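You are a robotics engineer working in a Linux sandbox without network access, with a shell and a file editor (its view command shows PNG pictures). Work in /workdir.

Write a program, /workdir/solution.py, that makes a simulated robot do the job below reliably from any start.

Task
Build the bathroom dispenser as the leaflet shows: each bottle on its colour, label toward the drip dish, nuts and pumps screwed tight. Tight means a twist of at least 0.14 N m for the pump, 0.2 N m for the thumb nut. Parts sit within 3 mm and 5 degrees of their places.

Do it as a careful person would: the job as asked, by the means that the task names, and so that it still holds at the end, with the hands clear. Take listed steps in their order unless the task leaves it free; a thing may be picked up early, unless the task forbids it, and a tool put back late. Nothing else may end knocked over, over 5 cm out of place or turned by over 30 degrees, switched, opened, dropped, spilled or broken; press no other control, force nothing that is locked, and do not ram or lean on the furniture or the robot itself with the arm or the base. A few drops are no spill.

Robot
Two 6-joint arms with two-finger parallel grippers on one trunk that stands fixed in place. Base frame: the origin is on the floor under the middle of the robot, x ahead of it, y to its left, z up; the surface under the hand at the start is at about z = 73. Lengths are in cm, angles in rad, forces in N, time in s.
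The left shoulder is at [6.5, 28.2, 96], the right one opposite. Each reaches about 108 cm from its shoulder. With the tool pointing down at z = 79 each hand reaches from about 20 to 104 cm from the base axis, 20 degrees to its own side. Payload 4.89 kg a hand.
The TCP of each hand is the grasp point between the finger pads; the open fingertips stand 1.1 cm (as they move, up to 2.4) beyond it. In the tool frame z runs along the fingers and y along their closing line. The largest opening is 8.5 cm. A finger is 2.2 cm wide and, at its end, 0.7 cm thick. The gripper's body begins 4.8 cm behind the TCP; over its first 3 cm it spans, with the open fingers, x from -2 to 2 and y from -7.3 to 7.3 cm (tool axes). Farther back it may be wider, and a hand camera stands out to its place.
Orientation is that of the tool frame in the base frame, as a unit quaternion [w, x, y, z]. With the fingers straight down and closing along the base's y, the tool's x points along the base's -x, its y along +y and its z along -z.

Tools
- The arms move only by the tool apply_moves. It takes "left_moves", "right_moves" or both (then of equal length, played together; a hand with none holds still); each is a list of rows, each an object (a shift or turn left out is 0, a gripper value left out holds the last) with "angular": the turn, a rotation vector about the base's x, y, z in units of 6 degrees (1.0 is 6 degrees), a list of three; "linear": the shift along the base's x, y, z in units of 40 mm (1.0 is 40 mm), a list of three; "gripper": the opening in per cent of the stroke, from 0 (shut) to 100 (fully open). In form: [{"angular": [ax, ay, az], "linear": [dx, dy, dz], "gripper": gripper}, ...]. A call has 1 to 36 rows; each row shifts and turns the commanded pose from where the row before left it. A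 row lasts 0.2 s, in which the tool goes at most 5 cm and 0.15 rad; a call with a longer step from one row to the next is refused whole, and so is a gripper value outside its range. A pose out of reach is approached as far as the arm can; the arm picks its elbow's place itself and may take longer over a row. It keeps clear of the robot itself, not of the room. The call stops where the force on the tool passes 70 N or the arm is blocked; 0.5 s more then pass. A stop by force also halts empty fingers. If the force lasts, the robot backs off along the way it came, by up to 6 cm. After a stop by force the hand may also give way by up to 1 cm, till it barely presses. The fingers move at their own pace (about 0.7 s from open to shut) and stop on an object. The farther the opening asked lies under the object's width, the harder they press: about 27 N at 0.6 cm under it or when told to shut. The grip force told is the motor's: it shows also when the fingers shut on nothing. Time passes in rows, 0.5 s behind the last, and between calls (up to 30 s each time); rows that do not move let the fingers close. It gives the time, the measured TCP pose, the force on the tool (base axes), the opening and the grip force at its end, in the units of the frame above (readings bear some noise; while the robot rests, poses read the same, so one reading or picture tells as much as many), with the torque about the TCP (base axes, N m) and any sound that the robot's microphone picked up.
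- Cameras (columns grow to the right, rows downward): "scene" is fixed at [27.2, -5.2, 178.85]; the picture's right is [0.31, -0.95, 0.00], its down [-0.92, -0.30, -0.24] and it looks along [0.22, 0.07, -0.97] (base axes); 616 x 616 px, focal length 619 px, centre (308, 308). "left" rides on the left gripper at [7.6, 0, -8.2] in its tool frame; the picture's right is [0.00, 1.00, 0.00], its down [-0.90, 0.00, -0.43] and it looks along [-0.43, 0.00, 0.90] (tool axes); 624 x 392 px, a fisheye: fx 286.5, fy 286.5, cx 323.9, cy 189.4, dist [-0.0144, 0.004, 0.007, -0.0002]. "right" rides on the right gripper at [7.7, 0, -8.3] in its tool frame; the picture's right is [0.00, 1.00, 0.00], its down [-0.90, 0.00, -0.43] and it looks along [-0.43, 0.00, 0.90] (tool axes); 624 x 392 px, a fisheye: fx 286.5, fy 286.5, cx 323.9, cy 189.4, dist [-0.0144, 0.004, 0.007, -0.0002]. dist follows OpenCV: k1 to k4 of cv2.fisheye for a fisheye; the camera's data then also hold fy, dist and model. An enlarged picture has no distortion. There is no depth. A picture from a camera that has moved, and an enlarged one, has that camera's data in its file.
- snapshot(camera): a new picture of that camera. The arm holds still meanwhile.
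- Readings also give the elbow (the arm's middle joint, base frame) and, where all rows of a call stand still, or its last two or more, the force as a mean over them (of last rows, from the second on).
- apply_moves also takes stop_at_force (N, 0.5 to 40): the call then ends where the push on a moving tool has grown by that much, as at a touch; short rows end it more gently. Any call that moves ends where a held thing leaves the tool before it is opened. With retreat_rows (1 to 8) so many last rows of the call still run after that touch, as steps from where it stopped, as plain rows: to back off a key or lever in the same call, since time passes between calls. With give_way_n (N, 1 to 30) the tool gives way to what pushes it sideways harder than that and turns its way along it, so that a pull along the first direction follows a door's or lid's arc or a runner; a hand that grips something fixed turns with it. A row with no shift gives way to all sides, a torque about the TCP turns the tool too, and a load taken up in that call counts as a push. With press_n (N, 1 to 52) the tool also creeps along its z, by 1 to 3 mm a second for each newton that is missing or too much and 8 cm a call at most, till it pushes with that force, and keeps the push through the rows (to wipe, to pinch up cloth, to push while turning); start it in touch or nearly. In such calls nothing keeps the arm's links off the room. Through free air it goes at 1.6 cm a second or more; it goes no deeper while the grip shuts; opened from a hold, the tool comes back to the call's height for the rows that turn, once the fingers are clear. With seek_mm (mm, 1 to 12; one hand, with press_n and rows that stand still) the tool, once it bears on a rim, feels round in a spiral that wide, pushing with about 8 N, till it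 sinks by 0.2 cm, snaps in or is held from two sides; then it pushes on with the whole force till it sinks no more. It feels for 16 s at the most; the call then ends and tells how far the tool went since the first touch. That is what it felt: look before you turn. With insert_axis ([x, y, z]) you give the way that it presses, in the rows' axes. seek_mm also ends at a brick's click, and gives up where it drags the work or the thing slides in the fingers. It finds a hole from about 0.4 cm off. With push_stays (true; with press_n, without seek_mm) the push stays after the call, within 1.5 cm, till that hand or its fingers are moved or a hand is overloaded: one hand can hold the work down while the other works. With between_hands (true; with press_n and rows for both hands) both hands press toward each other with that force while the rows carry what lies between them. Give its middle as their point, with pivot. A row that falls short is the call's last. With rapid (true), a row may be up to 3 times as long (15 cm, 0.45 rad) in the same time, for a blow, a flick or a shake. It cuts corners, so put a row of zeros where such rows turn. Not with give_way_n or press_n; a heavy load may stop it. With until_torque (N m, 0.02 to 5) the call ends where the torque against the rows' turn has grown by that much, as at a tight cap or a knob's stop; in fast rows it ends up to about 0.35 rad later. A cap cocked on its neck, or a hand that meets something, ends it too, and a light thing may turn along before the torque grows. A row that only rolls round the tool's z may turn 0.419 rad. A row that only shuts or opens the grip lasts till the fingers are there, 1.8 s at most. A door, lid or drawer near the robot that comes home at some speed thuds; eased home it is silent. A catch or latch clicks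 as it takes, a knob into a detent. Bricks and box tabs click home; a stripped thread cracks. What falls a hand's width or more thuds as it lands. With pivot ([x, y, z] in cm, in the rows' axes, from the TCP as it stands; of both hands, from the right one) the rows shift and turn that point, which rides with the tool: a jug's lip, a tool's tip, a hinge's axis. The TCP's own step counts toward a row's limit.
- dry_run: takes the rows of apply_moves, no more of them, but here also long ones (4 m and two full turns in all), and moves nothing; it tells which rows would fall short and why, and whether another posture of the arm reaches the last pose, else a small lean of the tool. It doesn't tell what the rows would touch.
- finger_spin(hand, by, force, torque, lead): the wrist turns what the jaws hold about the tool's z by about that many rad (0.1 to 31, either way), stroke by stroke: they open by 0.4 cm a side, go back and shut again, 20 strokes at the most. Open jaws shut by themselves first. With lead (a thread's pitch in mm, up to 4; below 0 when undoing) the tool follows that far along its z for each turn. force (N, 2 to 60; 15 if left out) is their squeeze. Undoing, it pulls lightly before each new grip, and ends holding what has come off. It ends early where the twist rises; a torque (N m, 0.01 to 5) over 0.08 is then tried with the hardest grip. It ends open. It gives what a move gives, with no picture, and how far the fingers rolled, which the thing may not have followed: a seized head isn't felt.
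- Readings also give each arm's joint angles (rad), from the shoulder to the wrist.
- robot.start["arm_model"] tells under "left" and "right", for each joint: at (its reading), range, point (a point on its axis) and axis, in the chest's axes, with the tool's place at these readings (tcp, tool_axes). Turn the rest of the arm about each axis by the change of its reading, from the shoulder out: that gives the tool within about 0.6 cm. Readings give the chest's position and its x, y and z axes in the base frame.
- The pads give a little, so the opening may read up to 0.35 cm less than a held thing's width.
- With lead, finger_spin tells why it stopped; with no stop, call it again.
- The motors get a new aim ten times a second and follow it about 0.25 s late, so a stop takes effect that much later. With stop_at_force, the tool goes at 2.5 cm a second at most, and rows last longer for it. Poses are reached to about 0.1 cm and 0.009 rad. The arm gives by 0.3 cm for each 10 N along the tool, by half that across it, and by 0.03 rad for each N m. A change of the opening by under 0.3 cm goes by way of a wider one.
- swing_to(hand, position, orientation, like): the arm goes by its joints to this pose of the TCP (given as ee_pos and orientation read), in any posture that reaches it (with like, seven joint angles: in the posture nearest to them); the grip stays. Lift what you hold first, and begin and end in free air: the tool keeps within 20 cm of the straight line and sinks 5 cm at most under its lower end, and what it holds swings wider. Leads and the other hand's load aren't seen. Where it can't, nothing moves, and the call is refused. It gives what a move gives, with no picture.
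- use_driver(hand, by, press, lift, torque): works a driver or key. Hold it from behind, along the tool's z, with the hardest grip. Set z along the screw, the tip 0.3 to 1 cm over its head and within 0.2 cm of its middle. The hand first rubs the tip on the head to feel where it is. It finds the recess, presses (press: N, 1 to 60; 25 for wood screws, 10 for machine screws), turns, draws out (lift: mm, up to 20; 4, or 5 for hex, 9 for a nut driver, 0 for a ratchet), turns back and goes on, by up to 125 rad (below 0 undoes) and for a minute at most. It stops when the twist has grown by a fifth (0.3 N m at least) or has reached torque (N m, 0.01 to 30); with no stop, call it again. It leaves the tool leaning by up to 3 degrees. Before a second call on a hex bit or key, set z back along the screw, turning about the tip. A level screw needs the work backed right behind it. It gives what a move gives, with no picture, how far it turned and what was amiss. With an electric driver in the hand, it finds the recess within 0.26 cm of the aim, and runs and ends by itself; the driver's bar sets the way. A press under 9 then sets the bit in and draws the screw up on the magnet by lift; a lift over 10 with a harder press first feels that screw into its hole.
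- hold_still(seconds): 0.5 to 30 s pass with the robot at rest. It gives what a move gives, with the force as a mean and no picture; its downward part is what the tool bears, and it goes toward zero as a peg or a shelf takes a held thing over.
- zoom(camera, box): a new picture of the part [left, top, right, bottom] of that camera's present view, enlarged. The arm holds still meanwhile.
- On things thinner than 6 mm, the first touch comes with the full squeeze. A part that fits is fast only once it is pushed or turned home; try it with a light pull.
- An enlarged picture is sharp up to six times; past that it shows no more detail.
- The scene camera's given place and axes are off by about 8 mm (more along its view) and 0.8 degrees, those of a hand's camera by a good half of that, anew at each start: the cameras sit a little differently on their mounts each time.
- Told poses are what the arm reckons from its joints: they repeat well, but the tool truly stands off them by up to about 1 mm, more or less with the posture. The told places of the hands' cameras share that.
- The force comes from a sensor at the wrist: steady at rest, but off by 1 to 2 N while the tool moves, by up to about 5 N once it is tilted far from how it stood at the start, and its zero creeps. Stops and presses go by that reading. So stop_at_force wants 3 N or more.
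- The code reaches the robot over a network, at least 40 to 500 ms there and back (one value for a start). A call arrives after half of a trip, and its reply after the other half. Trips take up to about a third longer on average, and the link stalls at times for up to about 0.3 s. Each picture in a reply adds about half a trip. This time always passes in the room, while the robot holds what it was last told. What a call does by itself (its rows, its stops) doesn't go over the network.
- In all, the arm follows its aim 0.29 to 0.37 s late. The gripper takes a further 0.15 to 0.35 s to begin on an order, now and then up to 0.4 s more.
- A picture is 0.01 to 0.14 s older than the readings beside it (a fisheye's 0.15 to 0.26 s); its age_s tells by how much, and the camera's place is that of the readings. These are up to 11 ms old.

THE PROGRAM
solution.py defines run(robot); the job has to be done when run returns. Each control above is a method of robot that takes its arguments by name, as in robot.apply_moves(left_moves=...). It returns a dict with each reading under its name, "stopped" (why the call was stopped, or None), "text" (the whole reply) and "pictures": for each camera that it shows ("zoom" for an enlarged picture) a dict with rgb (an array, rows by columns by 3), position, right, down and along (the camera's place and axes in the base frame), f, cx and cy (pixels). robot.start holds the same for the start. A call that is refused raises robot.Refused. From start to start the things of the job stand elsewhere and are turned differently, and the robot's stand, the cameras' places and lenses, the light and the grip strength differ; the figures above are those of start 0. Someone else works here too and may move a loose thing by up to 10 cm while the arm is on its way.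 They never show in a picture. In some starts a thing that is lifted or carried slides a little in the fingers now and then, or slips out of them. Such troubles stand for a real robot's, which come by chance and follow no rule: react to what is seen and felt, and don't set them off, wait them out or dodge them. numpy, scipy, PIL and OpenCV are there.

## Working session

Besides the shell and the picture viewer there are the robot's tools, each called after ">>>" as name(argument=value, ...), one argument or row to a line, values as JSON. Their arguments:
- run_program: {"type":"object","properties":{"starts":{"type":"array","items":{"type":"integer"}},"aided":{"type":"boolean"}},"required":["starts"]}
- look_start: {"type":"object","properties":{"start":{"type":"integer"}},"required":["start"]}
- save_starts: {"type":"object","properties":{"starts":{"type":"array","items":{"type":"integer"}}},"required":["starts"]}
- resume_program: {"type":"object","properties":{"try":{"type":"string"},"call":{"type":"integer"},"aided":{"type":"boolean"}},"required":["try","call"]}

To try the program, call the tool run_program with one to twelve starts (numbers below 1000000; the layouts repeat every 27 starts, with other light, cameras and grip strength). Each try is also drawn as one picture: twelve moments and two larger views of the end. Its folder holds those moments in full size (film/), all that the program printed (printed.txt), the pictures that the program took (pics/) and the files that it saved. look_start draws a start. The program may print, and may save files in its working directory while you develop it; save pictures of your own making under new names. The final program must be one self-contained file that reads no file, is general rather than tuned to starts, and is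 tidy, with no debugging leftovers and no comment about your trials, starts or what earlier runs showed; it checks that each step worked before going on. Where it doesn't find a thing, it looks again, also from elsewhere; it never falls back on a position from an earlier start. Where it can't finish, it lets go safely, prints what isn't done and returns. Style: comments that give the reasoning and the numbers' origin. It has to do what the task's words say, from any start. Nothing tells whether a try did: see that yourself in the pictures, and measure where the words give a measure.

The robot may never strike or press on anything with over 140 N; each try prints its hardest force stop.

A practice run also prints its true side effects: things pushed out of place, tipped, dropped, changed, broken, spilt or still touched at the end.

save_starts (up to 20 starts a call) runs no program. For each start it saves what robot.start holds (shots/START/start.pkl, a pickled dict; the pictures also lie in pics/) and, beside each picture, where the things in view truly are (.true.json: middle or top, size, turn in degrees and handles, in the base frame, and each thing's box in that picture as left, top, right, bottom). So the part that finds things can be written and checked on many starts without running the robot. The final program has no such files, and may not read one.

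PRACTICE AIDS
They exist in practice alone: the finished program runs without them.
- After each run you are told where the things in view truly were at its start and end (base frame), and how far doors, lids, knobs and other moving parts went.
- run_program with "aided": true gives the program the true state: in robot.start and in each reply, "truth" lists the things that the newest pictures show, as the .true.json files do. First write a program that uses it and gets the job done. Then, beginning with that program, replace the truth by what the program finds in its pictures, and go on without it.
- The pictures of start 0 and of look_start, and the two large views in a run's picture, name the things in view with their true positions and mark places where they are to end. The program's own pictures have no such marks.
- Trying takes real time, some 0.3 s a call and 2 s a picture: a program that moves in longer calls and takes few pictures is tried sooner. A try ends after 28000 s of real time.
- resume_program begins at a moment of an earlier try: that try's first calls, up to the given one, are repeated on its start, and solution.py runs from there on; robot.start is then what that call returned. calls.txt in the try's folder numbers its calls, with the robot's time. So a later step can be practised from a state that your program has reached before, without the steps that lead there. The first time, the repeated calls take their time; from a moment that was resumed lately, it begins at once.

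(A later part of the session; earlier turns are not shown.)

```bash
cd /workdir; cat src/f_scene.py
```

```text
# ----------------------------------------------------------------------------
# What is on the table
# ----------------------------------------------------------------------------
Grasp = collections.namedtuple("Grasp", "T width cost")  # T: the tool in the part's frame


def grasps(width, places, spins, leans, insets, cost=0.0, top=np.eye(3)):
    """Grasps that close on a place in the part, which lies `inset` behind the fingertips.

    The fingers point down the z of the frame `top`, leaned about their closing line and spun
    about that z. Earlier places and insets are the better ones.
    """
    return [Grasp(pose(place, top @ turn(EZ, spin) @ turn(EY, lean) @ DOWN) @ pose((0, 0, inset - fingertip(width))),
                  width, cost + 0.25 * i + 0.25 * j + abs(wrap(lean)) / 60)
            for i, place in enumerate(places) for j, inset in enumerate(insets)
            for spin in spins for lean in leans]


def edgeways(width, x, places, z):
    """Grasps of a long, flat part from either of its long sides, across its thickness."""
    return [grasp for side in (-1, 1)
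            for grasp in grasps(width, [(side * x, y, z) for y in places], (-90, 90), (0, -30, 30, -60, 60),
                                (1.2, 0.6), 1.5, turn(EY, side * 90))]


class Kind:
    """A sort of thing: its model, how many there are, and how to know and to hold it.

    `rests` has the poses over the table in which it may be found, the usual one first, each
    with the range of yaws that look different. `bounds` are those of its colour.
    """

    def __init__(self, name, shape, count, rests, bounds, holds=()):
        self.name, self.shape, self.count, self.rests = name, shape, count, rests
        self.seen = 0.5 if shape is PUMP else SEEN  # a mottled, dark floor can pass for a pump at 0.45
        self.bounds = np.array(bounds, float).T
        self.grasps = [grasp for grasp in holds if self.fits_between_fingers(grasp)]

    def fits_between_fingers(self, grasp):
        """From 2.5 cm behind the TCP on, the fingers' inner links close in to a gap of 2.6 cm."""
        x, y, z = carry(inverse(grasp.T), self.shape.skin(0.8)).T
        return not ((z < -2.5) & (np.abs(x) < 2.0) & (np.abs(y) > 1.3)).any()

    def looks_like(self, colour):
        """False only if the colour was seen and is wrong."""
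        return ~((colour < self.bounds[0]) | (colour > self.bounds[1])).any(-1)


def lying(shape, height, spin=0.0, tilt=90.0):
    R = turn(EY, tilt) @ turn(EZ, spin)
    return pose(height * EZ - (R @ shape.middle) * (1, 1, 0), R)


SEEN = 0.42  # true fits have 0.5 to 0.9 of their outline borne out, false ones under 0.35
PALE = ((-0.15, 0.15), (-0.3, 0.2), (-0.6, 0.6))
BRASS = ((-0.05, 0.5), (-1.0, -0.1), (-1.0, 0.6))
WOOD = ((0.03, 0.7), (-0.8, 0.1), (-1.3, 0.3))
BLACK = ((-0.2, 0.2), (-0.3, 0.35), (-2.5, -0.4))
ANY_COLOUR = ((-2, 2), (-2, 2), (-1.2, 1))
KINDS = {kind.name: kind for kind in (
    Kind("leaflet", LEAFLET, 1, [(pose(), (-30, 30))], PALE),
    Kind("rack", RACK, 1, [(pose(), (0, 180))], WOOD),
    Kind("bar", BAR, 1, [(upright(0, 0, STAND_HEIGHT), (-90, 90)), (pose(), (-90, 90))], BRASS,
         grasps(4.2, [(0, y, 0.4) for y in (0, 1.5, -1.5, 3, -3)], (-90, 90), (0, -10, 10), (0.7, 0.25))
         + grasps(4.2, [(0, y, 0.4) for y in (0, 5, -5, 9, -9)], (-90, 90), range(-75, 76, 25), (0.7, 0.25), 2.0)
         + [grasp for roll in (-12, 12, -24, 24) for grasp in grasps(  # for a bar that leans on something
             4.2, [(0, y, 0.4) for y in (0, 3, -3, 6, -6, 11.5, -11.5)], (-90, 90), (0, -20, 20), (1.0, 0.8),
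             1.5 + abs(roll) / 24, turn(EY, roll))]
         + edgeways(BAR_THICKNESS, 1.3, (3, -3, 9, -9), 0.4)),
    Kind("bottle", BOTTLE, 3, [(pose(), (0, 90)), (lying(BOTTLE, 2.3), (0, 360))], ANY_COLOUR,
         grasps(4.6, [(0, 0, 9.2), (0, 0, 8.0)], range(0, 360, 90), range(-60, 61, 15), (1.5,))
         + grasps(4.6, [(0, 0, z) for z in (5, 2.5, 8)], range(0, 360, 90), range(-135, 136, 15), (1.0,), 2.0)
         + grasps(2.4, [(0, 0, 11.6)], range(0, 360, 15), (0, -15, 15, -45, 45, -90, 90), (0.9,), 2.0)),
    Kind("sleeve", SLEEVE, 2,
         [(upright(0, 0, BOARD_HEIGHT), (0, 0)), (lying(SLEEVE, 0.875), (0, 180)), (pose(), (0, 0))], WOOD,
         grasps(1.75, [(0, 0, 9.0)], range(0, 360, 15), (0, -20, 20, -45, 45, -60, 60), (1.5, 0.4, -0.1))
         + grasps(1.75, [(0, 0, 4), (0, 0, 1.5)], range(0, 360, 15), (-120, -90, -60, 60, 90, 120), (0.6, 0.2), 1.0)),
    Kind("dish", DISH, 1,
         [(pose(), (0, 180)), (lying(DISH, 1.8), (0, 360)), (lying(DISH, 1.8, tilt=180), (0, 180))], PALE,
         grasps(3.6, [(0, y, 1.4) for y in (0, 1.5, -1.5, 3, -3, 4.5, -4.5, 6, -6)], (-90, 90),
                (0, -12, 12, -25, 25), (0.5, 0.2, -0.1))
         + grasps(3.6, [(0, y, 0.9) for y in (3, -3, 6, -6, 0)], (-90, 90), range(-180, 180, 20), (0.5, 0.0), 2.0)
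         + edgeways(1.8, 1.5, (3, -3, 6, -6, 0), 0.9)),
    Kind("pump", PUMP, 3, [(lying(PUMP, 1.7, spin, 97), (0, 360)) for spin in (90, -90, 135, -135, 180)], BLACK,
         grasps(PUMP_WIDTH, [(0, 0, 0.95), (0, 0, 1.2)], range(0, 360, 6), (0, *range(-155, 156, 10)), (0.85, 0.6))
         + grasps(0.52, np.outer((-2.5, -4, -5.5), EZ), range(0, 360, 12), range(60, 121, 15), (0.6, 0.3), 1.5)),
    Kind("nut", NUT, 2,
         [(pose(), (0, 0)), (lying(NUT, 1.32), (0, 360)), (lying(NUT, 1.74, tilt=180), (0, 0))], BRASS,
         grasps(NUT_WIDTH, [(0, 0, 0.75)], range(0, 360, 15), (0, -10, 10, -20, 20, -32, 32, *range(45, 316, 15)),
                (0.5, 0.25, 0.0, -0.25))))}

PRINTED = 0.014  # a label's print gives evidence of 0.02 to 0.05, a blank side about 0.004
BLANKET = 18.0  # what has not been looked at is taken to be this tall


class Part:
    def __init__(self, kind, T, views):
        self.kind, self.shape, self.T, self.views = kind, kind.shape, T, views
        self.in_hand = self.width = None  # its pose in the tool frame, and the grip's width
        self.placed = False
        self.pocket = None  # for a bottle: the pocket of its colour
        self.sure = False  # whether its attitude is beyond doubt
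        self.labelled = False  # for a bottle: whether its label has been found

    @property
    def solids(self):
        return self.shape.at(self.T)

    @property
    def middle(self):
        return carry(self.T, self.shape.middle)

    @property
    def hold(self):
        return Grasp(inverse(self.in_hand), self.width, 0)


class Scene:
    """The robot's picture of the table, and the ways to bring it up to date."""

    # The area that is searched, round the base: as far as the table and the arms allow.
    LOW, HIGH = np.array([-26, -54, 0]), np.array([34, 50, 0])

    def __init__(self, robot):
        self.robot, self.readings = robot, robot.start
        self.table = 73.0  # as the robot's description says; calibration refines it
        self.base = self.pocket_colours = self.bare = None
        self.parts, self.fixtures, self.hints, self.views = [], [], [], []
        self.first_views, self.first_places = [], []
        self.due, self.seats = None, []  # the kind that is to be put in next, and its poses there
        self.misses = []  # tool poses at which the fingers failed to take hold
        self.doubted = []  # places of parts that no grasp suited
        self.searching, self.left_for_later = False, 0
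        self.unseen = [box((25, 150), (-200, 200), (0, self.table + BLANKET))]
        self.arms = left, right = Arm(self, "left"), Arm(self, "right")
        left.other, right.other = right, left

    def things(self, *without):
        solids = [] if self.base is None else BASE.at(self.base)
        return solids + self.fixtures + [solid for part in self.parts for solid in part.solids
                                         if part not in without and part.in_hand is None]

    def ground(self):
        # While a part is sought, it may stand anywhere: a bottle on the base is 15 cm tall.
        return [box((20, 150), (-200, 200), (0, self.table + 15 * self.searching)), *self.unseen]

    def loose(self, kind=None):
        return [part for part in self.parts
                if part.kind.grasps and not part.placed and kind in (None, part.kind)]

    # -- getting started --
    def find_base(self):
        for arm in self.arms:
            arm.straight(raised(arm.tool, max(self.table + 38 - arm.tool[2, 3], 0.1)), 4.0, opening=FULL_OPENING)
        for x, y in ((62, 10), (72, 0), (52, 25), (75, 25)):
            for arm in self.arms:
                target = np.array([x, arm.side * y, self.table])
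                arm.other.park()
                try:
                    arm.travel(arm.viewpoint(target, 50, -15 * arm.side, 72))
                except Trouble:
                    continue
                view = arm.shoot()
                guesses = Overhead([view], target - 30, target + 30).candidates(
                    BASE, upright(0, 0, self.table), (-45, 45), [], 3)
                # The camera may sit over 1 cm off along its view, hence the search in height.
                T, share = max((fit(BASE, T, [view], (0, 0, 2, 1, 1, 1), (0, 0, 1.5, 0.4, 0.4, 1.5))
                                for T in guesses), key=lambda found: found[1], default=(None, 0))
                if share > 0.52:  # a fit that is one pocket off gets up to 0.5
                    self.base = shifted(T, (self.table - T[2, 3]) * EZ)
                    return
        raise Trouble("the base is nowhere to be seen")

    def tour(self, arm, stops):
        """A wide picture from each stop: (place relative to the base, distance, azimuth, elevation)."""
        views = []
        for place, distance, azimuth, elevation in stops:
            # Out of reach from straight above, a place is seen at a slant.
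            for slant in (0, 10, 20, 30):
                T = arm.viewpoint(self.base[:3, 3] + place, distance + 0.2 * slant, azimuth, elevation - slant)
                if arm.route(arm.tool, T, FULL_OPENING):
                    arm.travel(T, FULL_OPENING, exact=False)
                    views.append(arm.shoot())
                    break
        return views

    def sweep(self, arm, turned=0):
        """Views that cover the arm's half of the table, each spot from several sides."""
        return self.tour(arm, [((x, arm.side * y, 0), 42, -arm.side * turned, 66 if turned else 84)
                               for x, y in ((-5, 15), (17, 15), (17, 37), (6, 45), (-5, 37))])

    def survey(self):
        self.find_base()
        close, wide = [], []
        # Yaw parts the camera's sideways error from the base's place, and slant its error along the view.
        for arm in sorted(self.arms, key=lambda arm: abs(arm.tool[1, 3])):
            arm.other.park()
            close += self.tour(arm, [((0, 0, 4), distance, -arm.side * azimuth, elevation)
                                     for distance, azimuth, elevation in
                                     ((36, 90, 65), (42, 40, 50), (38, 0, 85), (36, -60, 70), (40, -100, 80))])
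            wide += self.sweep(arm)
            tones = np.vstack([view.tone[::8, ::8].reshape(-1, 3) for view in close + wide if view.arm is arm])
            arm.grey = np.median(tones[tones[:, 1] > np.median(tones[:, 1])], axis=0)  # the paler half is table
        # The wide views show the base off their middle, which parts its yaw from the camera's roll.
        self.base = calibrate(self.base, close + wide, self.arms)
        self.table = self.base[2, 3]
        self.pocket_colours = [colour_at(carry(self.base, grid(ROW_X + span(1.5, 0.5), y + span(1.5, 0.5), [PLATE])),
                                         close, BASE.at(self.base)) for y in POCKET_Y]
        low, high = self.base[:3, 3] + self.LOW, self.base[:3, 3] + self.HIGH
        self.views = self.first_views = close + wide
        overhead = self.update(self.views, low, high)
        self.first_places = [(part.kind, part.T) for part in self.loose()]
        self.unseen = [box((25, 150), y, (0, self.table + BLANKET)) for y in ((-200, low[1] - 4), (high[1] + 6, 200))]
        # The holders stay when the parts are taken off them.
        sleeves = [part.T[:3, 3] for part in self.loose(KINDS["sleeve"]) if tilt_of(part.T) < 10]
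        if len(sleeves) == 2:
            board = upright(*np.mean(sleeves, axis=0), heading(sleeves[1] - sleeves[0]))
            self.fixtures += [solid.at(board) for solid in BOARD]
        for part in self.loose(KINDS["bar"]):
            if part.T[2, 3] > self.table + STAND_HEIGHT / 2:
                self.fixtures += [solid.at(part.T) for solid in STAND]
        places, bare = overhead.bare_places(self.table, self.things())
        self.bare = places[bare]
        # The next workplace begins in the area's left margin; its things are up to 12 cm tall.
        self.unseen += [box((x - 1.5, x + 1.5), (y - 1.5, y + 1.5), (0, z + 13))
                        for x, y, z in places[~bare] if y > high[1] - 5]

    # -- keeping up to date --
    def refit(self, part, views):
        """Check a resting part against new views; True if it is still there, None if they can't tell."""
        others = self.things(part)
        views = best_views(part.shape, part.T, views, others)
        shown = sum(len(outline(part.shape, part.T, view, others)[0]) for view in views)
        if shown < 0.2 * len(part.shape.edges):
            return None
        tip = 1.5 if part.kind.name == "pump" else 0
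        T, share = fit_near(part.shape, part.T, views, (tip, tip, 2, 0.12, 0.12, 0.05),
                            [(0, 0, 0, 0.5, 0.5, 0)], others)
        if share < SEEN or not part.kind.looks_like(colour_of(part.shape, T, views, others)):
            return False
        # It rests as high as before; the rest is the camera's error.
        part.T = raised(T, part.T[2, 3] - T[2, 3])
        return True

    def check(self, views):
        """Forget the loose parts that are no longer where they were; tell whether there were any."""
        gone = [part for part in self.loose() if part.in_hand is None and self.refit(part, views) is False]
        for part in gone:
            self.forget(part)
        return bool(gone)

    def forget(self, part):
        self.parts.remove(part)
        self.hints.insert(0, (part.kind, part.middle))

    def doubt(self, part):
        """Seek anew a part that no grasp suits. If it is found there again, it counts as a strange thing."""
        if any(np.linalg.norm(part.middle - place) < 3 for place in self.doubted):
            self.fixtures += part.solids
        self.doubted.append(part.middle)
        self.forget(part)

    def missing(self, kind):
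        return kind.count - sum(part.kind is kind for part in self.parts)

    def bears(self, shape, T):
        """Whether a part at this pose rests on something, and is not sunk into it."""
        solids = self.things() + [box((20, 150), (-200, 200), (0, self.table))]
        # The models have no holes, so necks, posts and pegs seem to sink in a little.
        return (clearance(carry(T, shape.skin(0.6))[None], solids)[0] < 0.8
                and (depths(shape, T, solids) < -0.3).mean() < 0.12)

    def admit(self, kind, T, share, views):
        """Take a fitted candidate as a part if it has the colour and is in nothing else's place."""
        others = self.things()
        shown = sum(len(outline(kind.shape, T, view, others)[0]) for view in views)
        if share < kind.seen or self.missing(kind) <= 0 or shown < 0.4 * len(kind.shape.edges):
            return
        colour = colour_of(kind.shape, T, views, others)
        if np.isnan(colour).any() or not kind.looks_like(colour) or overlaps(kind.shape, T, others):
            return
        if self.bare is not None and not self.bears(kind.shape, T):
            return
        part = Part(kind, T, self.views)
        # At the outset all but the pumps stand the right way up; what turns up later may have fallen.
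        part.sure = self.bare is None and kind.name != "pump" and tilt_of(T) < 1
        if kind.name == "bottle":
            # With its shaded sides and its label a bottle shows 0.7 of its pocket's tint.
            part.pocket = int(np.argmin([np.linalg.norm((colour - 0.7 * c)[:2]) for c in self.pocket_colours]))
            if any(other.pocket == part.pocket for other in self.parts):
                return
        self.parts.append(part)

    def update(self, views, low, high, kinds=KINDS.values()):
        """Look for all that is missing in an area, the large things first: they hide the small."""
        overhead = Overhead(views, low, high)
        # At the outset the usual poses go first; later on all compete.
        for rests in (slice(1), slice(1, None)) if self.bare is None else (slice(None),):
            for kind in kinds:
                if self.missing(kind) and kind.shape is not PUMP:
                    self.choose(kind, self.resting(kind, kind.rests[rests], overhead))
                elif self.missing(kind) and not rests.start:
                    self.seek_pumps(overhead)
        return overhead

    def resting(self, kind, rests, overhead):
        """Fitted candidates in the kind's resting poses, each with its support and its views."""
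        others, found = self.things(), []
        for rest, yaws in rests:
            for T in overhead.candidates(kind.shape, raised(rest, self.table), yaws, others, kind.count + 3):
                views = best_views(kind.shape, T, overhead.views, others)
                T, share = fit(kind.shape, T, views, (0, 0, 3, 0.3, 0.3, 0.05), (0, 0, 1.5, 0.25, 0.25, 0), others)
                found.append((T, share, views))
        return found

    def choose(self, kind, found):
        others = self.things()
        for T, share, views in sorted(found, key=lambda f: -merit(kind.shape, f[0], f[2], others)):
            self.admit(kind, T, share, views)

    def seek_moved(self, kind, pairs, low, high):
        """Look for a kind in any pose, in what has changed between pairs of pictures."""
        # It may also have come back to where it was.
        places = [solid for other, T in self.first_places if other is kind for solid in kind.shape.at(T)]
        changes = [new.changes_since(old, self.table, places) for new, old in pairs]
        others = self.things()
        search = FallSearch(kind, changes, low, high, self.parts, others, self.table)
        found = self.resting(kind, kind.rests, search)
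        for T in search.guesses(6) + [seat.T.copy() for seat in self.seats[:1] if self.due is kind]:
            views = best_views(kind.shape, T, changes, others)
            found.append((*fit_fallen(kind.shape, T, views, others), views))
        self.choose(kind, found)

    def seek_pumps(self, overhead):
        kind = KINDS["pump"]
        guesses, fits = PumpSearch(overhead, self.table).guesses(self.things()), 0
        # A pump that stands on the rack shows no tube, but its round head.
        on_rack = overhead.candidates(PUMP_BODY, upright(0, 0, self.table + RACK_HEIGHT), (0, 0), self.things(), 15)
        on_rack = [T for T in on_rack if clearance(T[None, None, :3, 3], self.things())[0] < 2.3][:5]
        for T, rating in sorted(guesses + [(T, 0.2) for T in on_rack], key=lambda guess: -guess[1]):
            others = self.things()
            if not self.missing(kind) or rating < 0.03 or fits == 14:
                break
            if clearance(carry(T, [[0.9 * EZ]]), others)[0] < 0.6:
                continue
            views, fits = best_views(PUMP, T, overhead.views, others), fits + 1
            T, share = fit_pump(T, views, others)
            # A true pump rests on something and has a black collar.
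            if self.bears(PUMP, T) and kind.looks_like(colour_of(PUMP, T, views, others)):
                if share > kind.seen and len(views) > 1:
                    self.admit(kind, T, share, views)
                elif share > 0.3:
                    self.hints.append((kind, T[:3, 3]))

    def look_round(self, points, radius, count=3, distance=30.0, without=(), along=None):
        """Views of some points, by the arm that is nearer: from directions well apart, or along one."""
        target, views = points.mean(0), []
        things = self.things(*without)
        arms = sorted(self.arms, key=lambda arm: (arm.load is not None, -arm.side * (target[1] - self.base[1, 3])))
        for arm in arms:
            arm.other.park()
            while len(views) < count:
                facing = heading(-arm.tool[:3, 0])
                options = [arm.viewpoint(target, distance + extra, azimuth, elevation, face)
                           for azimuth in range(0, 360, 45) for elevation in (78, 60, 45)
                           for face in (facing, 0, -60 * arm.side) for extra in (0, 8)]
                scored = []
                for T in itertools.compress(options, arm.posture(options)[0]):
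                    eye = (T @ arm.camera)[:3, 3]
                    hidden = np.any([solid.hides(eye, points, 0.1) for solid in things], axis=0).mean()
                    apart = min([angle_between(eye - target, view.eye - target) for view in views] + [40])
                    if along is not None:
                        apart = 90 - 2 * angle_between(target - eye, along)
                    scored.append((3 * hidden - apart / 40 + np.dot(gap(arm.tool, T), (0.006, 0.004)), T))
                scored.sort(key=lambda option: option[0])
                T = next((T for _, T in scored[:40] if arm.route(arm.tool, T, FULL_OPENING)), None)
                if T is None:
                    break
                arm.travel(T, FULL_OPENING if arm.load is None else None, exact=False)
                views.append(arm.shoot(target, radius))
            if len(views) >= count:
                break
        return views

    def watch(self, arm, part, T):
        """Views of a part in or under a hand, by that hand and from the other's parking place.

        Told poses are off by 1 mm and more, so each view is set right on what has been built.
        """
        arm.other.park()
        placed = [p for p in self.parts if p.placed and p is not part]
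        built = joined((BASE, pose()), *[(p.shape, inverse(self.base) @ p.T) for p in placed])
        others = [solid for p in self.loose() if p is not part for solid in p.solids] + self.fixtures + part.shape.at(T)
        views = [camera.shoot(carry(T, part.shape.middle), max(part.shape.radius + 2, 9))
                 for camera in (arm, arm.other)]
        self.follow_base(built, views, others)
        for view in views:
            if len(outline(built, self.base, view, others)[0]) > 150:
                seen, share = fit(built, self.base, [view], (0, 0, 0, 0.1, 0.1, 0.1),
                                  (0, 0, 0, 0.15, 0.15, 0.15), others)
                view.told = shifted(view.told, (self.base - seen)[:3, 3] * (share > SEEN))
        return views

    def follow_base(self, built, views, others):
        """The base stands loose. If it has been pushed, its parts and its seats go along."""
        T, share = fit_near(built, self.base, views, (0, 0, 0.5, 0.15, 0.15, 0.1), [(0, 0, 4, 1.5, 1.5, 0)], others)
        shift = raised(T, self.table - T[2, 3]) @ inverse(self.base)
        posts = carry(self.base, grid([ROW_X], POST_Y, [0]))
        # By the errors of the two views alone, a post may seem up to 0.25 cm off.
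        if share > 0.5 and np.linalg.norm(carry(shift, posts) - posts, axis=1).max() > 0.35:
            print("The base has moved; going on from where it stands now.")
            self.base = shift @ self.base
            for part in self.parts:
                part.T = shift @ part.T if part.placed else part.T
            for seat in self.seats:
                seat.T[:] = shift @ seat.T  # in place, since the step under way holds on to them

    def revisit(self, earlier, low, high):
        """Take some of the first pictures again, and look in them for what is missing."""
        pairs = []
        for old in sorted(earlier, key=self.first_views.index):
            arm = old.arm
            arm.other.park()
            if arm.route(arm.tool, old.tool, FULL_OPENING):
                arm.travel(old.tool, FULL_OPENING, exact=False)
                if np.less(gap(arm.tool, old.tool), (0.5, 1.5)).all():
                    pairs.append((arm.shoot(), old))
        self.views = [new for new, _ in pairs]
        self.check(self.views)
        for kind in KINDS.values():
            if kind.shape is PUMP and self.missing(kind) and pairs:
                self.seek_pumps(Overhead(self.views, low, high))
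            if kind.grasps and self.missing(kind) and pairs:
                self.seek_moved(kind, pairs, low, high)

    def has_moved(self, kind):
        """Whether all of a kind were in the first pictures, so that one that is missing has moved."""
        return sum(other is kind for other, _ in self.first_places) == kind.count

    def search_near(self, kind, place):
        # Someone may have moved a thing by 10 cm, and a dropped one rolls.
        place, chosen = np.r_[place[:2], max(place[2], self.table + 3)], []
        points = place + grid(span(12, 4), span(12, 4), [0])
        for _ in range(5):
            chosen.append(max((view for view in self.first_views if view not in chosen), key=lambda view: (
                view.sees(points, self.things()).mean() + 0.2 * all(view.arm is other.arm for other in chosen)
                + min([angle_between(view.eye - place, other.eye - place) for other in chosen] + [25]) / 80)))
        if any(other is kind for other, _ in self.first_places):
            self.revisit(chosen, place - 24, place + 24)
        if self.missing(kind) and (kind.shape is PUMP or not self.has_moved(kind)):
            self.views = self.look_round(place[None], 22, 4, 36)
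            self.check(self.views)
            self.update(self.views, place - 20, place + 20, [kind])

    def search_everywhere(self, turned):
        low, high = self.base[:3, 3] + self.LOW, self.base[:3, 3] + self.HIGH
        if turned:
            self.views = []
            for arm in self.arms:
                arm.other.park()
                self.views += self.sweep(arm, turned) + self.tour(arm, [((2, 0, 0), 40, 0, 75)])
            self.check(self.views)
            self.update(self.views, low, high)
        elif any(self.missing(kind) and self.has_moved(kind) for kind in KINDS.values()):
            self.revisit(self.first_views, low, high)

    def search(self, found):
        """Seek whatever is missing, as it may be in the way: where it was last or was half seen,
        then everywhere, as at first and from new sides. `found` tells whether what is needed now is there."""
        for turned in (0, 40, -40, None):
            for _ in range(4):
                self.hints = [hint for hint in self.hints if self.missing(hint[0])]
                if self.hints:
                    self.search_near(*self.hints.pop(0))
            self.hints = []
            # What these searches did not show may lie under something, and is left for later.
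            lacking = sum(self.missing(kind) for kind in KINDS.values())
            if turned is None or (found() and lacking <= self.left_for_later):
                self.left_for_later = lacking
                return
            self.search_everywhere(turned)

    def find(self, kind, pocket=None):
        """The loose parts of a kind."""
        def wanted():
            return [part for part in self.loose(kind) if part.pocket == pocket]

        self.searching = True
        try:
            self.search(wanted)
        finally:
            self.searching = False
        if not wanted():
            raise Failure(f"no {kind.name} is to be found")
        return wanted()

    def inspect(self, part):
        """Make sure of what the grasp depends on: the attitude, and a bottle's label."""
        if not part.sure:
            points = carry(part.T, np.outer((0.9, 3.8, -3), EZ) if part.shape is PUMP else part.shape.skin(4.0))
            views = self.look_round(points, min(part.shape.radius + 3, 14), without=[part])
            T, share = fit_fallen(part.shape, part.T, views, self.things(part))
            if share < part.kind.seen:
                self.forget(part)
                raise Trouble(f"the {part.kind.name} is not where it seemed to be")
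            part.T, part.views, part.sure = T, part.views + views, True
        if part.shape is BOTTLE and not part.labelled:
            self.read_label(part)

    def read_label(self, part):
        """Turn the bottle's frame so that its label is on -x. Sides that cannot be seen are guessed at."""
        others = self.things(part)
        evidence = label_evidence(part.T, part.views, others)
        for side in range(4):
            if (evidence > PRINTED).sum() == 1 or (evidence < PRINTED).sum() == 3:
                break
            face = part.T @ upright(0, 0, 0, 90 * side)
            if not evidence[side] < PRINTED and face[2, 0] < 0.5:
                views = self.look_round(carry(face, grid([-2.5], (-1.5, 1.5), (3, 8))), 8, 1, along=face[:3, 0])
                if self.refit(part, views) is False:
                    self.forget(part)
                    raise Trouble("the bottle is not where it was")
                part.views = part.views + views
                evidence = label_evidence(part.T, part.views, others)
        part.T = part.T @ upright(0, 0, 0, 90 * np.nan_to_num(evidence, nan=PRINTED).argmax())
        part.labelled = True
```

```bash
cd /workdir; cat src/g_plan.py src/h_steps.py
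```

```text
# ----------------------------------------------------------------------------
# Choosing a grasp that works both where a part is and where it is to go
# ----------------------------------------------------------------------------
Plan = collections.namedtuple("Plan", "cost arm grasp opening goal")
Goal = collections.namedtuple("Goal", "T cost slant", defaults=(0.0, 76.0))  # slant: the most for the hand

HOVER = 7.0  # the hand comes in and leaves along its fingers, over this distance
RELEASE = 0.9  # the fingers open by this much to let go
LEAST = 0.08  # clearance below which a pose is rejected; calibrated poses are good to about this


def lift_off(shape, T, solids):
    """How far a part must rise from T to have 1.5 cm of room, or None."""
    rises = np.arange(2.0, 20.0, 1.0)
    room = clearance(carry(T, shape.skin(0.8))[None] + rises[:, None, None] * EZ, solids)
    tight = np.flatnonzero(room < 1.5)
    first = tight[-1] + 1 if len(tight) else 0
    return rises[first] if first < len(rises) else None


def hands_apart(held, taken, opening):
    """Whether a second hand can come to its grasp beside the first, and the first can then leave."""
    moves = ((held, taken, opening), (held, taken, taken.width), (taken, held, held.width + RELEASE))
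    for still, mover, width in moves:
        skin, room = gripper_skin(round(width, 1))
        points = carry_all(np.array([backed(mover.T, d) for d in (0, 1.2, 2.5, 4.5, HOVER)]), skin)
        if clearance(points, [solid.at(still.T) for solid in gripper_solids(still.width)], room).min() < 0.15:
            return False
    return True


class Planner:
    """Searches the grasps of one part, the cheapest first. `ignore` are parts that count as gone."""

    def __init__(self, scene, part, T=None, ignore=()):
        self.scene, self.part = scene, part
        self.T = part.T if T is None else T
        self.ground, self.things = scene.ground(), scene.things(part, *ignore)
        self.picks, self.places = {}, {}
        self.grasps = part.kind.grasps
        self.tools, self.costs = np.array([g.T for g in self.grasps]), np.array([g.cost for g in self.grasps])
        for miss in scene.misses:  # another grasp is preferred to one within 1 cm and 12 degrees of a miss
            off = inverse(miss) @ self.T @ self.tools
            self.costs += (np.linalg.norm(off[:, :3, 3], axis=1) < 1) & (np.abs(off[:, (1, 2), (1, 2)]).min(1) > 0.978)

    def effort(self, arm, poses, most=76.0):
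        """A slanted or rolled hand is slower and has less reach left; infinite if out of reach."""
        ok, roll, _ = arm.posture(poses)
        ok &= arm.posture(poses + 5 * (pose(EZ) - np.eye(4)))[0]
        slant = np.degrees(np.arccos(np.clip(-poses[:, 2, 2], -1, 1)))
        across = np.maximum(-arm.side * (poses[:, 1, 3] - self.scene.base[1, 3]), 0)
        cost = (slant / 60) ** 2 + (roll / 160) ** 2 * 0.6 + across / 25 + 4 * np.abs(poses[:, 2, 1])
        return np.where(ok & (slant < most), cost, np.inf)

    def passage(self, arm, T, grasp, opening, rise):
        """The least room beside other things, for a hand that passes to or from the part at T
        with open fingers and lifts or lowers it with shut ones; None if there is none."""
        tool = T @ grasp.T
        own = self.part.shape.at(T)
        parked = arm.other.solids(arm.other.parking_place())
        shut = [raised(tool, z) for z in (0, 1.5, rise / 2, rise)]
        free = [backed(tool, d) for d in (0, 1.0, 2.2, 4.0, HOVER)]
        if not arm.reaches(shut + free):
            return None
        # A part that is already held may use up what the models have to spare.
        room, least = 9, LEAST if self.part.in_hand is None else -0.25
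        for poses, width, mine in ((shut, grasp.width, []), (free, opening, own)):
            room = min(room, arm.room(poses, width, self.things + parked).min())
            if room < least or arm.room(poses, width, self.ground + mine).min() < least:
                return None
        return room

    def pick(self, arm, index):
        """The opening and the penalty for taking the part with a grasp, or None."""
        if (arm, index) not in self.picks:
            grasp, found = self.grasps[index], None
            for play, penalty in ((1.8, 0.0), (0.9, 0.6), (0.45, 2.0)):
                room = self.passage(arm, self.T, grasp, grasp.width + play, self.rise)
                if room is not None:
                    option = (penalty + 3 * max(0.7 - room, 0), grasp.width + play)
                    found = min(found or option, option)
                    if room > 0.7:
                        break
            self.picks[arm, index] = found
        return self.picks[arm, index]

    def place(self, arm, grasp, T):
        key = (arm, grasp.width, *np.round(T @ grasp.T, 2).ravel(), *np.round(T[:3, 0] * (self.part.shape is PUMP), 1))
        if key not in self.places:
            rise = self.rise_at(*np.round(T[:3].ravel(), 2))
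            room = rise and self.passage(arm, T, grasp, grasp.width + RELEASE, rise)
            self.places[key] = room and 2 * max(0.4 - room, 0)
        return self.places[key]

    @functools.cache
    def rise_at(self, *numbers):
        T = np.vstack([np.reshape(numbers, (3, 4)), [0, 0, 0, 1]])
        return lift_off(self.part.shape, T, self.things + self.ground)

    @property
    def rise(self):
        return self.rise_at(*np.round(self.T[:3].ravel(), 2))

    def best(self, goals, patience=400):
        """The cheapest plan by which one hand takes the part to one of the goals, or None."""
        if self.rise is None:
            return None
        options = []
        for arm in self.scene.arms:
            start = self.costs + self.effort(arm, self.T @ self.tools)
            usable = np.flatnonzero(start < 5.5)
            for k, goal in enumerate(goals):
                cost = start[usable] + goal.cost + self.effort(arm, goal.T @ self.tools[usable], goal.slant)
                options += [(c, arm.side, i, k) for c, i in zip(cost, usable) if c < 99]
        best = None
        for cost, side, i, k in sorted(options):
            if (best and cost >= best.cost) or len(self.picks) + len(self.places) > patience * (1 if best else 4):
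                break
            arm = self.scene.arms[side < 0]
            pick = self.pick(arm, i)
            if pick is None or (best and cost + pick[0] >= best.cost):
                continue
            place = self.place(arm, self.grasps[i], goals[k].T)
            if place is not None and (not best or cost + pick[0] + place < best.cost):
                best = Plan(cost + pick[0] + place, arm, self.grasps[i], pick[1], goals[k].T)
        return best

    def relay(self, goals):
        """A plan to pick the part so that the other hand can take it on to a goal, or None."""
        if self.rise is None:
            return None
        options = [(cost, arm.side, i) for arm in self.scene.arms
                   for i, cost in enumerate(self.costs + self.effort(arm, self.T @ self.tools)) if cost < 99]
        plans = []
        for cost, side, i in sorted(options):
            arm, grasp = self.scene.arms[side < 0], self.grasps[i]
            # Grasps that differ little succeed or fail together.
            alike = [plan for plan in plans if plan.arm is arm and np.less(gap(plan.grasp.T, grasp.T), (1.5, 18)).all()]
            pick = None if any(plan.cost <= cost for plan in alike) else self.pick(arm, i)
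            if pick and all(cost + pick[0] < plan.cost for plan in alike):
                plans = [plan for plan in plans if all(plan is not other for other in alike)]
                plans.append(Plan(cost + pick[0], arm, grasp, pick[1], None))
            if len(plans) == 14:
                break
        return next((plan for plan in sorted(plans, key=lambda plan: plan.cost)
                     if self.carry_on(plan.arm, plan.grasp, goals) is not None
                     or self.take_over(plan.arm, plan.grasp, goals)), None)

    def take_over(self, giver, held, goals):
        """The plan for the other hand to take the part from this grasp on to a goal, and the
        part's pose meanwhile; or None."""
        taker = giver.other
        # At 130 degrees to each other the hands have room, and both can still point downward.
        apart = np.degrees(np.arccos(np.clip(self.tools[:, :3, 2] @ held.T[:3, 2], -1, 1)))
        own = self.costs + np.where(apart > 55, ((apart - 130) / 60) ** 2, np.inf)
        costs = np.array([own + goal.cost + self.effort(taker, goal.T @ self.tools, goal.slant) for goal in goals])
        meetings = 0
        for i in np.argsort(costs.min(0))[:500]:
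            grasp = self.grasps[i]
            opening = grasp.width + 1.8
            if costs[:, i].min() > 99 or meetings == 6:
                break
            if hands_apart(held, grasp, opening):
                goal = next((goals[k].T for k in np.argsort(costs[:, i])[:6]
                             if costs[k, i] < 99 and self.place(taker, grasp, goals[k].T) is not None), None)
                T = None if goal is None else self.meeting(giver, held, grasp, opening)
                meetings += goal is not None
                if T is not None:
                    return Plan(costs[:, i].min(), taker, grasp, opening, goal), T
        return None

    def meeting(self, giver, held, taken, opening):
        """A pose of the part in the air at which both arms hold it with ease, or None."""
        random, n = np.random.default_rng(0), 4000
        R = Rotation.random(n, random_state=random).as_matrix()
        places = self.scene.base[:3, 3] + random.uniform((-12, -15, 26), (4, 15, 34), (n, 3))
        poses, cost = poses_from(places - R @ held.T[:3, 3], R), 0
        hands = ((giver, held, held.width), (giver.other, taken, opening))
        for arm, grasp, _ in hands:
            tools = poses @ grasp.T
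            ok, roll, _ = arm.posture(tools)
            ok &= arm.posture(tools @ pose(-(HOVER + 2) * EZ))[0]
            # Each hand should come from above and from its own side.
            strain = (roll / 160) ** 2 + (1 + tools[:, 2, 2]) ** 2 + arm.side * tools[:, 1, 2]
            cost = cost + np.where(ok, strain, np.inf)
        for k in np.argsort(cost)[:25]:
            T = poses[k]
            if cost[k] < 99 and all(
                    arm.room([T @ grasp.T, backed(T @ grasp.T, HOVER)], width,
                             self.things + self.ground + arm.other.solids(T @ other.T)[:4]).min() > 2.5
                    for (arm, grasp, width), (_, other, _) in zip(hands, hands[::-1])):
                return T
        return None

    def carry_on(self, arm, grasp, goals):
        """The best goal for a part that is already in the hand, or None."""
        poses = np.array([goal.T @ grasp.T for goal in goals])
        costs = self.effort(arm, poses, goals[0].slant + 5) + [goal.cost for goal in goals]
        for k in np.argsort(costs)[:60]:
            if costs[k] < 99 and self.place(arm, grasp, goals[k].T) is not None:
                return goals[k].T
        return None


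def resting_places(scene, part, avoid=None, near=None):
    """Goals on bare table with room all round, in front and near the part (or a place) if possible."""
    things, near = scene.things(part), part.middle if near is None else near
    rests = [rest for rest, _ in part.kind.rests]
    rests = rests if part.shape is PUMP else rests[1:2] if part.shape in (BAR, SLEEVE) else rests[:1]
    bare = scipy.spatial.cKDTree(scene.bare[:, :2])
    around = grid((-2.5, 2.5), (-2.5, 2.5))
    options = []
    for yaw in range(0, 360, 30):
        R = upright(0, 0, 0, yaw)
        outline_ = carry(R @ rests[0], part.shape.skin(2.5))[None] + scene.bare[:, None]
        room = clearance(outline_, things, far=7.0)
        on_table = (bare.query(outline_[:, ::3, None, :2] + around)[0] < 1.5).all((1, 2))
        cost = ((7.0 - room) / 3 + np.linalg.norm(scene.bare - near, axis=1) / 40
                + np.maximum(scene.bare[:, 0] - 62, 0) / 15)
        if avoid is not None:
            cost += np.maximum(18 - np.linalg.norm(scene.bare - avoid, axis=1), 0)
        chosen = []
        for i in np.argsort(cost):
            if on_table[i] and room[i] > 2.0 and all(np.linalg.norm(scene.bare[i] - p) > 7 for p in chosen):
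                chosen.append(scene.bare[i])
                options += [Goal(shifted(R @ rest, scene.bare[i]), cost[i] + 0.3 * (k > 1) * k)
                            for k, rest in enumerate(rests)]
                if len(chosen) == 4:
                    break
    return options


def neighbours(scene, part, within):
    """The loose parts within a distance of a part, the nearest first."""
    points = carry(part.T, part.shape.skin(0.8))[None]
    distances = {other: clearance(points, other.solids, far=within)[0] for other in scene.loose() if other is not part}
    return sorted((other for other in distances if distances[other] < within), key=distances.get)


def covers(scene, part):
    """The loose parts that lie over a part."""
    above = carry(part.T, part.shape.skin(0.8))[None] + np.arange(0.5, 12, 0.5)[:, None, None] * EZ
    return [other for other in neighbours(scene, part, 12.0) if clearance(above, other.solids).min() < -0.1]


# ----------------------------------------------------------------------------
# Handling one part
# ----------------------------------------------------------------------------
ROUND = range(0, 360, 15)  # the yaws that are tried for a round part
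TOUCH = 7.0  # N; the wrist sensor is off by up to 5 N in a slanted hand
FIRM = 15.0  # N; enough to bend the arm by the 2 mm that a lead-in can make up for
CREEP, CRAWL = 0.45, 0.18  # cm per row: just under the guarded speed limit, and where a touch is due


def holds(arm, width):
    # The pads give by up to 0.35 cm.
    return -0.45 < arm.opening - width < 0.3 and arm.read("grip_force") > 5


def has_lost(scene, arm):
    """Whether the load has left the fingers. If so, it will be sought below where that happened."""
    part = arm.load
    if part is None or holds(arm, part.width):
        return False
    T = arm.tool @ part.in_hand
    part.T, part.in_hand, arm.load = raised(T, scene.table - T[2, 3]), None, None
    scene.forget(part)
    return True


def check_hold(scene, arm):
    name = arm.load.kind.name
    if has_lost(scene, arm):
        raise Trouble(f"the {name} has left the fingers")


def seize(part, plan):
    """From the hovering place go in and shut the fingers; back out again if they miss."""
    arm, grasp = plan.arm, plan.grasp
    tool = part.T @ grasp.T
    if not arm.straight(tool, CREEP, stop_at_force=TOUCH) or gap(arm.tool, tool)[0] < 0.25:
        arm.grip(0)
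    if not holds(arm, grasp.width):
        arm.grip(plan.opening)
        arm.straight(backed(arm.tool, HOVER), 1.5)
        return False
    part.in_hand, part.width, arm.load = inverse(arm.tool) @ part.T, grasp.width, part
    # The fingers centre what lies between their tips.
    part.in_hand[1, 3] -= carry(part.in_hand @ grasp.T, fingertip(grasp.width) * EZ)[1]
    return True


def pick(scene, part, plan):
    arm, planned = plan.arm, part.T
    arm.other.park()
    arm.travel(backed(part.T @ plan.grasp.T, HOVER), plan.opening)
    # Things may have been moved while the arm was on its way.
    view = arm.shoot(part.middle, part.shape.radius + 3)
    if scene.check([view]) or gap(part.T, planned)[0] > 0.4:
        raise Trouble("things have moved")
    if not seize(part, plan):
        scene.misses.append(part.T @ plan.grasp.T)
        scene.forget(part)
        raise Trouble(f"the fingers missed the {part.kind.name}")
    for other in neighbours(scene, part, 0.5):  # what it touches may shift
        other.sure = False
    rise = lift_off(part.shape, part.T, scene.things(part) + scene.ground()) or 12.0
    stopped = arm.straight(raised(arm.tool, 1.5), CREEP, stop_at_force=25)
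    stopped = stopped or arm.straight(raised(arm.tool, rise - 1.5), 1.5)
    check_hold(scene, arm)
    if stopped:
        release(scene, arm)
        scene.forget(part)
        raise Trouble(f"the {part.kind.name} is caught on something")


def measure_hold(scene, arm):
    """Find how the part sits in the fingers."""
    part, tool = arm.load, arm.tool
    views, others = scene.watch(arm, part, tool @ part.in_hand), scene.things()
    # Between flat pads a part mostly slides, or swings about the closing line.
    shape, spread = joined((part.shape, part.in_hand)), (1.0, 3, 1.0, 0.3, 0.1, 0.3)
    moved, share = fit_near(shape, tool, views, spread, [(0, 4, 0, 0.4, 0.1, 0.5), (0, 20, 0, 1.2, 0, 1.5)],
                            others, tool[:3, :3])
    # A long part may be held far from the place meant, and its sides look the same all along.
    ends = np.percentile(shape.skin(1.0)[:, 0], (0, 100))
    if share < 0.65:
        for slide in np.arange(-ends[1], -ends[0], 1.5):
            far = fit(shape, tool @ pose(slide * EX), views, spread, (0, 4, 0, 0.8, 0, 0.4), others, tool[:3, :3])
            if far[1] > share + 0.04 and merit(shape, far[0], views, others) > merit(shape, moved, views, others):
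                moved, share = far
    if share < 0.35:
        raise Trouble(f"the {part.kind.name} does not show in the fingers")
    part.in_hand = inverse(tool) @ moved @ part.in_hand


def lower(arm, seat, touches):
    """Lower the tool onto `seat`, slowly at the heights over it where a touch may come.
    Return how far above the seat it ended."""
    height, poses, unloaded = arm.tool[2, 3] - seat[2, 3], [], arm.read("contact_force")[2]
    while height > -0.3:
        height -= CRAWL if any(-0.35 < height - z < 0.6 for z in (0, *touches)) else CREEP
        poses.append(raised(seat, height))
    # Going 0.3 cm too far gives up to 10 N. Under 2.5 N the part sits higher in the fingers than it seemed.
    if not arm.play(poses, stop_at_force=TOUCH) and arm.read("contact_force")[2] - unloaded < 2.5:
        arm.straight(raised(arm.tool, -1.2), CRAWL, stop_at_force=TOUCH)
    return arm.tool[2, 3] - seat[2, 3]


def release(scene, arm, play=RELEASE):
    part = arm.load
    part.T, part.in_hand, arm.load = arm.tool @ part.in_hand, None, None
    arm.grip(part.width + play)
    arm.straight(backed(arm.tool, HOVER), 1.5, rest=2)


def hand_over(scene, giver, goals):
    """Let the other hand take the load with a grasp that suits a goal; return that hand's plan."""
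    part, taker = giver.load, giver.other
    for measured in (False, True):
        found = Planner(scene, part).take_over(giver, part.hold, goals)
        if found is None:
            raise Trouble(f"the {part.kind.name} sits too badly in the fingers")
        plan, T = found
        giver.travel(T @ part.hold.T)
        check_hold(scene, giver)
        if not measured:
            measure_hold(scene, giver)
    T = giver.tool @ part.in_hand
    taker.travel(backed(T @ plan.grasp.T, HOVER), plan.opening)
    check_hold(scene, giver)
    # The taker's own picture takes out the error between the arms.
    view = taker.shoot(carry(T, part.shape.middle), part.shape.radius + 3)
    part.T = fit_near(part.shape, T, [view], (1, 1, 1, 0.1, 0.1, 0.1), [(0, 0, 0, 0.3, 0.3, 0.3)], ())[0]
    width = part.width
    if not seize(part, plan):
        raise Trouble(f"the {taker.name} hand missed the {part.kind.name}")
    giver.load = None
    giver.grip(width + RELEASE)
    giver.straight(backed(giver.tool, HOVER), 1.0)
    check_hold(scene, taker)
    giver.park()
    return plan


def bring(scene, arm, goals, goal=None):
    """Carry the load to above one of the goals and line it up, in the other hand if need be.
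    Return the hand, the goal, and the tool's pose there."""
    part, measured = arm.load, False
    arm.other.park()
    for _ in range(6):
        planner = Planner(scene, part)
        if goal is None or planner.place(arm, part.hold, goal) is None:
            goal = planner.carry_on(arm, part.hold, goals)
        if goal is None:
            plan = hand_over(scene, arm, goals)
            arm, goal, measured = plan.arm, plan.goal, False
            continue
        arm.travel(raised(goal @ part.hold.T, lift_off(part.shape, goal, planner.things + planner.ground)))
        check_hold(scene, arm)
        if measured:
            return arm, goal, goal @ part.hold.T
        measure_hold(scene, arm)
        measured = True
    raise Trouble(f"the {part.kind.name} sits badly in either hand")


def set_down(scene, arm, goals=None, goal=None):
    """Put the load on the table and see how it has come to rest."""
    part = arm.load
    arm, _, seat = bring(scene, arm, goals or resting_places(scene, part), goal)
    lower(arm, seat, ())
    release(scene, arm)
    part.sure = False  # it may roll, as a pump does till its spout touches
    scene.inspect(part)


def let_go(scene, arm):
    """Lower the load over free table till something touches, however it sits in the fingers."""
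    part = arm.load
    for goal in sorted(resting_places(scene, part), key=lambda goal: goal.cost):
        T = pose(carry(goal.T, part.shape.middle) + 22 * EZ, turn(EZ, yaw_of(goal.T)) @ DOWN)
        if arm.route(arm.tool, T, arm.opening):
            arm.travel(T)
            arm.straight(raised(T, scene.table + fingertip(part.width) + 0.3 - T[2, 3]), CREEP, stop_at_force=TOUCH)
            release(scene, arm)
            scene.forget(part)
            return
    raise Trouble(f"there is no place to put the {part.kind.name} down")


def lay_down(scene, arm):
    """Empty a hand: properly if that works, else at least gently."""
    for way in (set_down, let_go):
        if not has_lost(scene, arm) and arm.load is not None:
            try:
                way(scene, arm)
            except Trouble:
                if way is let_go:
                    raise


def move_to(scene, part, places):
    """Take a part to one of these places on the table; False if no grasp does that."""
    scene.inspect(part)
    planner = Planner(scene, part)
    plan = places and (planner.best(places, patience=1500) or planner.relay(places))
    if plan:
        pick(scene, part, plan)
        set_down(scene, plan.arm, places, plan.goal)
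    return bool(plan)


def stop_over(scene, part, goals):
    """Lay a part where one hand can take it on to a goal; False if that cannot be done."""
    places = sorted(resting_places(scene, part, near=scene.base[:3, 3]), key=lambda place: place.cost)
    useful = (place for place in places[:60] if Planner(scene, part, place.T).best(goals, patience=30))
    return move_to(scene, part, list(itertools.islice(useful, 24)))


def make_room(scene, part, goals):
    """Move away one of the parts that keep the hands from this one; False if there is none."""
    def is_free(gone):
        planner = Planner(scene, part, ignore=gone)
        return planner.best(goals) or planner.relay(goals)

    near = covers(scene, part) or neighbours(scene, part, 12.0)
    if not covers(scene, part):
        near = [other for other in near if is_free([other])] + (near if is_free(near) else [])
    return any(move_to(scene, other, resting_places(scene, other, avoid=part.middle)) for other in near)


def plan_for(scene, part, goals):
    """The best plan for one hand alone. A bar or a sleeve is the same either way up."""
    plans = [(Planner(scene, part).best(goals), part.T)]
    if part.shape in (BAR, SLEEVE) and tilt_of(part.T) > 45:
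        T = part.T @ part.shape.turned(turn(EY, 180))
        plans.append((Planner(scene, part, T).best(goals), T))
    plan, part.T = min(plans, key=lambda pair: (pair[0].cost if pair[0] else np.inf, tilt_of(pair[1])))
    return plan


def fetch(scene, kind, pocket, goals):
    """Get a part into a hand from which it can reach one of the goals; return the plan.
    It may have to be laid down on the way, or other parts moved aside first."""
    for _ in range(5):
        parts = scene.find(kind, pocket)
        for part in parts:
            scene.inspect(part)
        free = [part for part in parts if not covers(scene, part)]
        for planning in (plan_for, lambda scene, part, goals: Planner(scene, part).relay(goals)):
            plans = [(plan, part) for part in free if (plan := planning(scene, part, goals))]
            if plans:
                plan, part = min(plans, key=lambda pair: pair[0].cost)
                pick(scene, part, plan)
                return plan
        if not (any(stop_over(scene, part, goals) for part in free)
                or any(make_room(scene, part, goals) for part in parts)):
            for part in parts:
                scene.doubt(part)
            raise Trouble(f"there is no way to take hold of the {kind.name}")
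    raise Failure(f"the {kind.name} stays out of the hands' reach")


def feel_home(arm, seat, touches):
    """Feel round and push, if the load bears on a rim near its seat or rubs on its way there; return
    how far above the seat it ends. The bar may find its holes one after the other."""
    before, left = max(2.9, min(touches)), arm.tool[2, 3] - seat[2, 3]
    # Heights are known to about 0.15 cm, and the lowest thing to stop on is 0.35 cm high.
    while 0.3 <= left < before - 0.2:
        arm.play([], rest=2, press_n=FIRM, seek_mm=3.5, insert_axis=[0, 0, -1])
        before, left = left, arm.tool[2, 3] - seat[2, 3]
    return left


def insert(scene, arm, goals, goal, touches, caught):
    """Lower the load into its place and return the hand that did. If it stops short, measure
    anew and try again a little to the side."""
    part = arm.load
    for aside in 0.12 * np.array([0 * EX, 0 * EX, EX, -EX, EY, -EY]):
        arm, goal, seat = bring(scene, arm, goals, goal)
        above = arm.tool
        lower(arm, shifted(seat, aside), touches)
        left = feel_home(arm, seat, touches)
        check_hold(scene, arm)
        if left < 0.3 and (caught is None or caught(arm)):
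            return arm
        print(f"The {part.kind.name} did not go home ({left:.1f} cm short); lifting it to try again.")
        arm.straight(raised(arm.tool, above[2, 3] - arm.tool[2, 3]), 1.0)
    raise Trouble(f"the {part.kind.name} does not go in")


def shows_at(scene, arm, part, T):
    """Look whether a part is at or near a pose on the base, and note where it is."""
    part.views = scene.watch(arm, part, T)
    part.T, share = fit_near(part.shape, T, part.views, (0.3, 0.3, 2, 0.2, 0.2, 0.1),
                             [(0, 0, 3, 0.25, 0.25, 0), (4, 4, 0, 0.2, 0.2, 1.0)], scene.things(part))
    return share > 0.35


def sits(scene, arm, part, seats):
    """Look whether a part that was just let go sits at one of the seats; if in doubt, look closer."""
    def nearest_seat():
        if part.shape in (BAR, SLEEVE) and tilt_of(part.T) > 90:
            part.T = part.T @ part.shape.turned(turn(EY, 180))
        seat = min((seat.T for seat in seats), key=lambda T: gap(T, part.T)[1])
        return upright(*seat[:3, 3], yaw_of(part.T)) if len(seats) == len(ROUND) else seat

    def is_there():
        seat = nearest_seat()
        off = (part.T - seat)[:3, 3]
        distance, angle = np.hypot(*off[:2]), gap(part.T, seat)[1]
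        print(f"The {part.kind.name} sits {10 * distance:.1f} mm and {angle:.1f} degrees off its place.")
        # The task allows 3 mm and 5 degrees; the measure itself is good to about 0.5 mm.
        if distance > 0.26 or abs(off[2]) > 0.3 or angle > 4.0:
            return False
        part.T = upright(*part.T[:2, 3], seat[2, 3], yaw_of(part.T))
        return True

    if shows_at(scene, arm, part, nearest_seat()):
        if part.shape is BOTTLE:
            T = part.T
            scene.read_label(part)
            part.T = T @ upright(0, 0, 0, 90 * round((yaw_of(part.T) - yaw_of(T)) / 90))
        if is_there():
            return True
    part.sure = part.labelled = False
    scene.inspect(part)
    return is_there()


def persist(step, *arguments, tries=4):
    """Do a step, and again if it runs into trouble."""
    for left in reversed(range(tries)):
        try:
            return step(*arguments)
        except Trouble as trouble:
            if not left:
                raise Failure(trouble)
            print(f"Trying again, since {trouble}.")


def install(scene, name, seats, touches, pocket=None, caught=None, fasten=None):
    """Fetch a part and put it on one of its seats, till the pictures confirm it.

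    `touches` are the heights over the seat at which it enters something. `caught` starts a
    thread while the part is still held, and `fasten` screws it tight.
    """
    def attempt():
        for arm in scene.arms:
            lay_down(scene, arm)
        plan = fetch(scene, KINDS[name], pocket, seats)
        part = plan.arm.load
        arm = insert(scene, plan.arm, seats, plan.goal, touches, caught)
        release(scene, arm)
        if caught:
            part.T = upright(*seats[0].T[:3, 3])  # its thread holds it there
        elif not sits(scene, arm, part, seats):
            raise Trouble(f"the {name} does not sit right")
        part.placed = True
        if fasten:
            try:
                persist(fasten, scene, arm, part, tries=3)
            except Failure:
                if shows_at(scene, arm, part, part.T):
                    raise
                scene.forget(part)
                raise Trouble(f"the {name} has come off")

    scene.due, scene.seats = KINDS[name], seats
    persist(attempt, tries=16)
    for arm in scene.arms:
        arm.barred = []


def seats_at(scene, x, y, z, yaws=(0,), **limits):
    return [Goal(scene.base @ upright(x, y, z, yaw), **limits) for yaw in yaws]
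```

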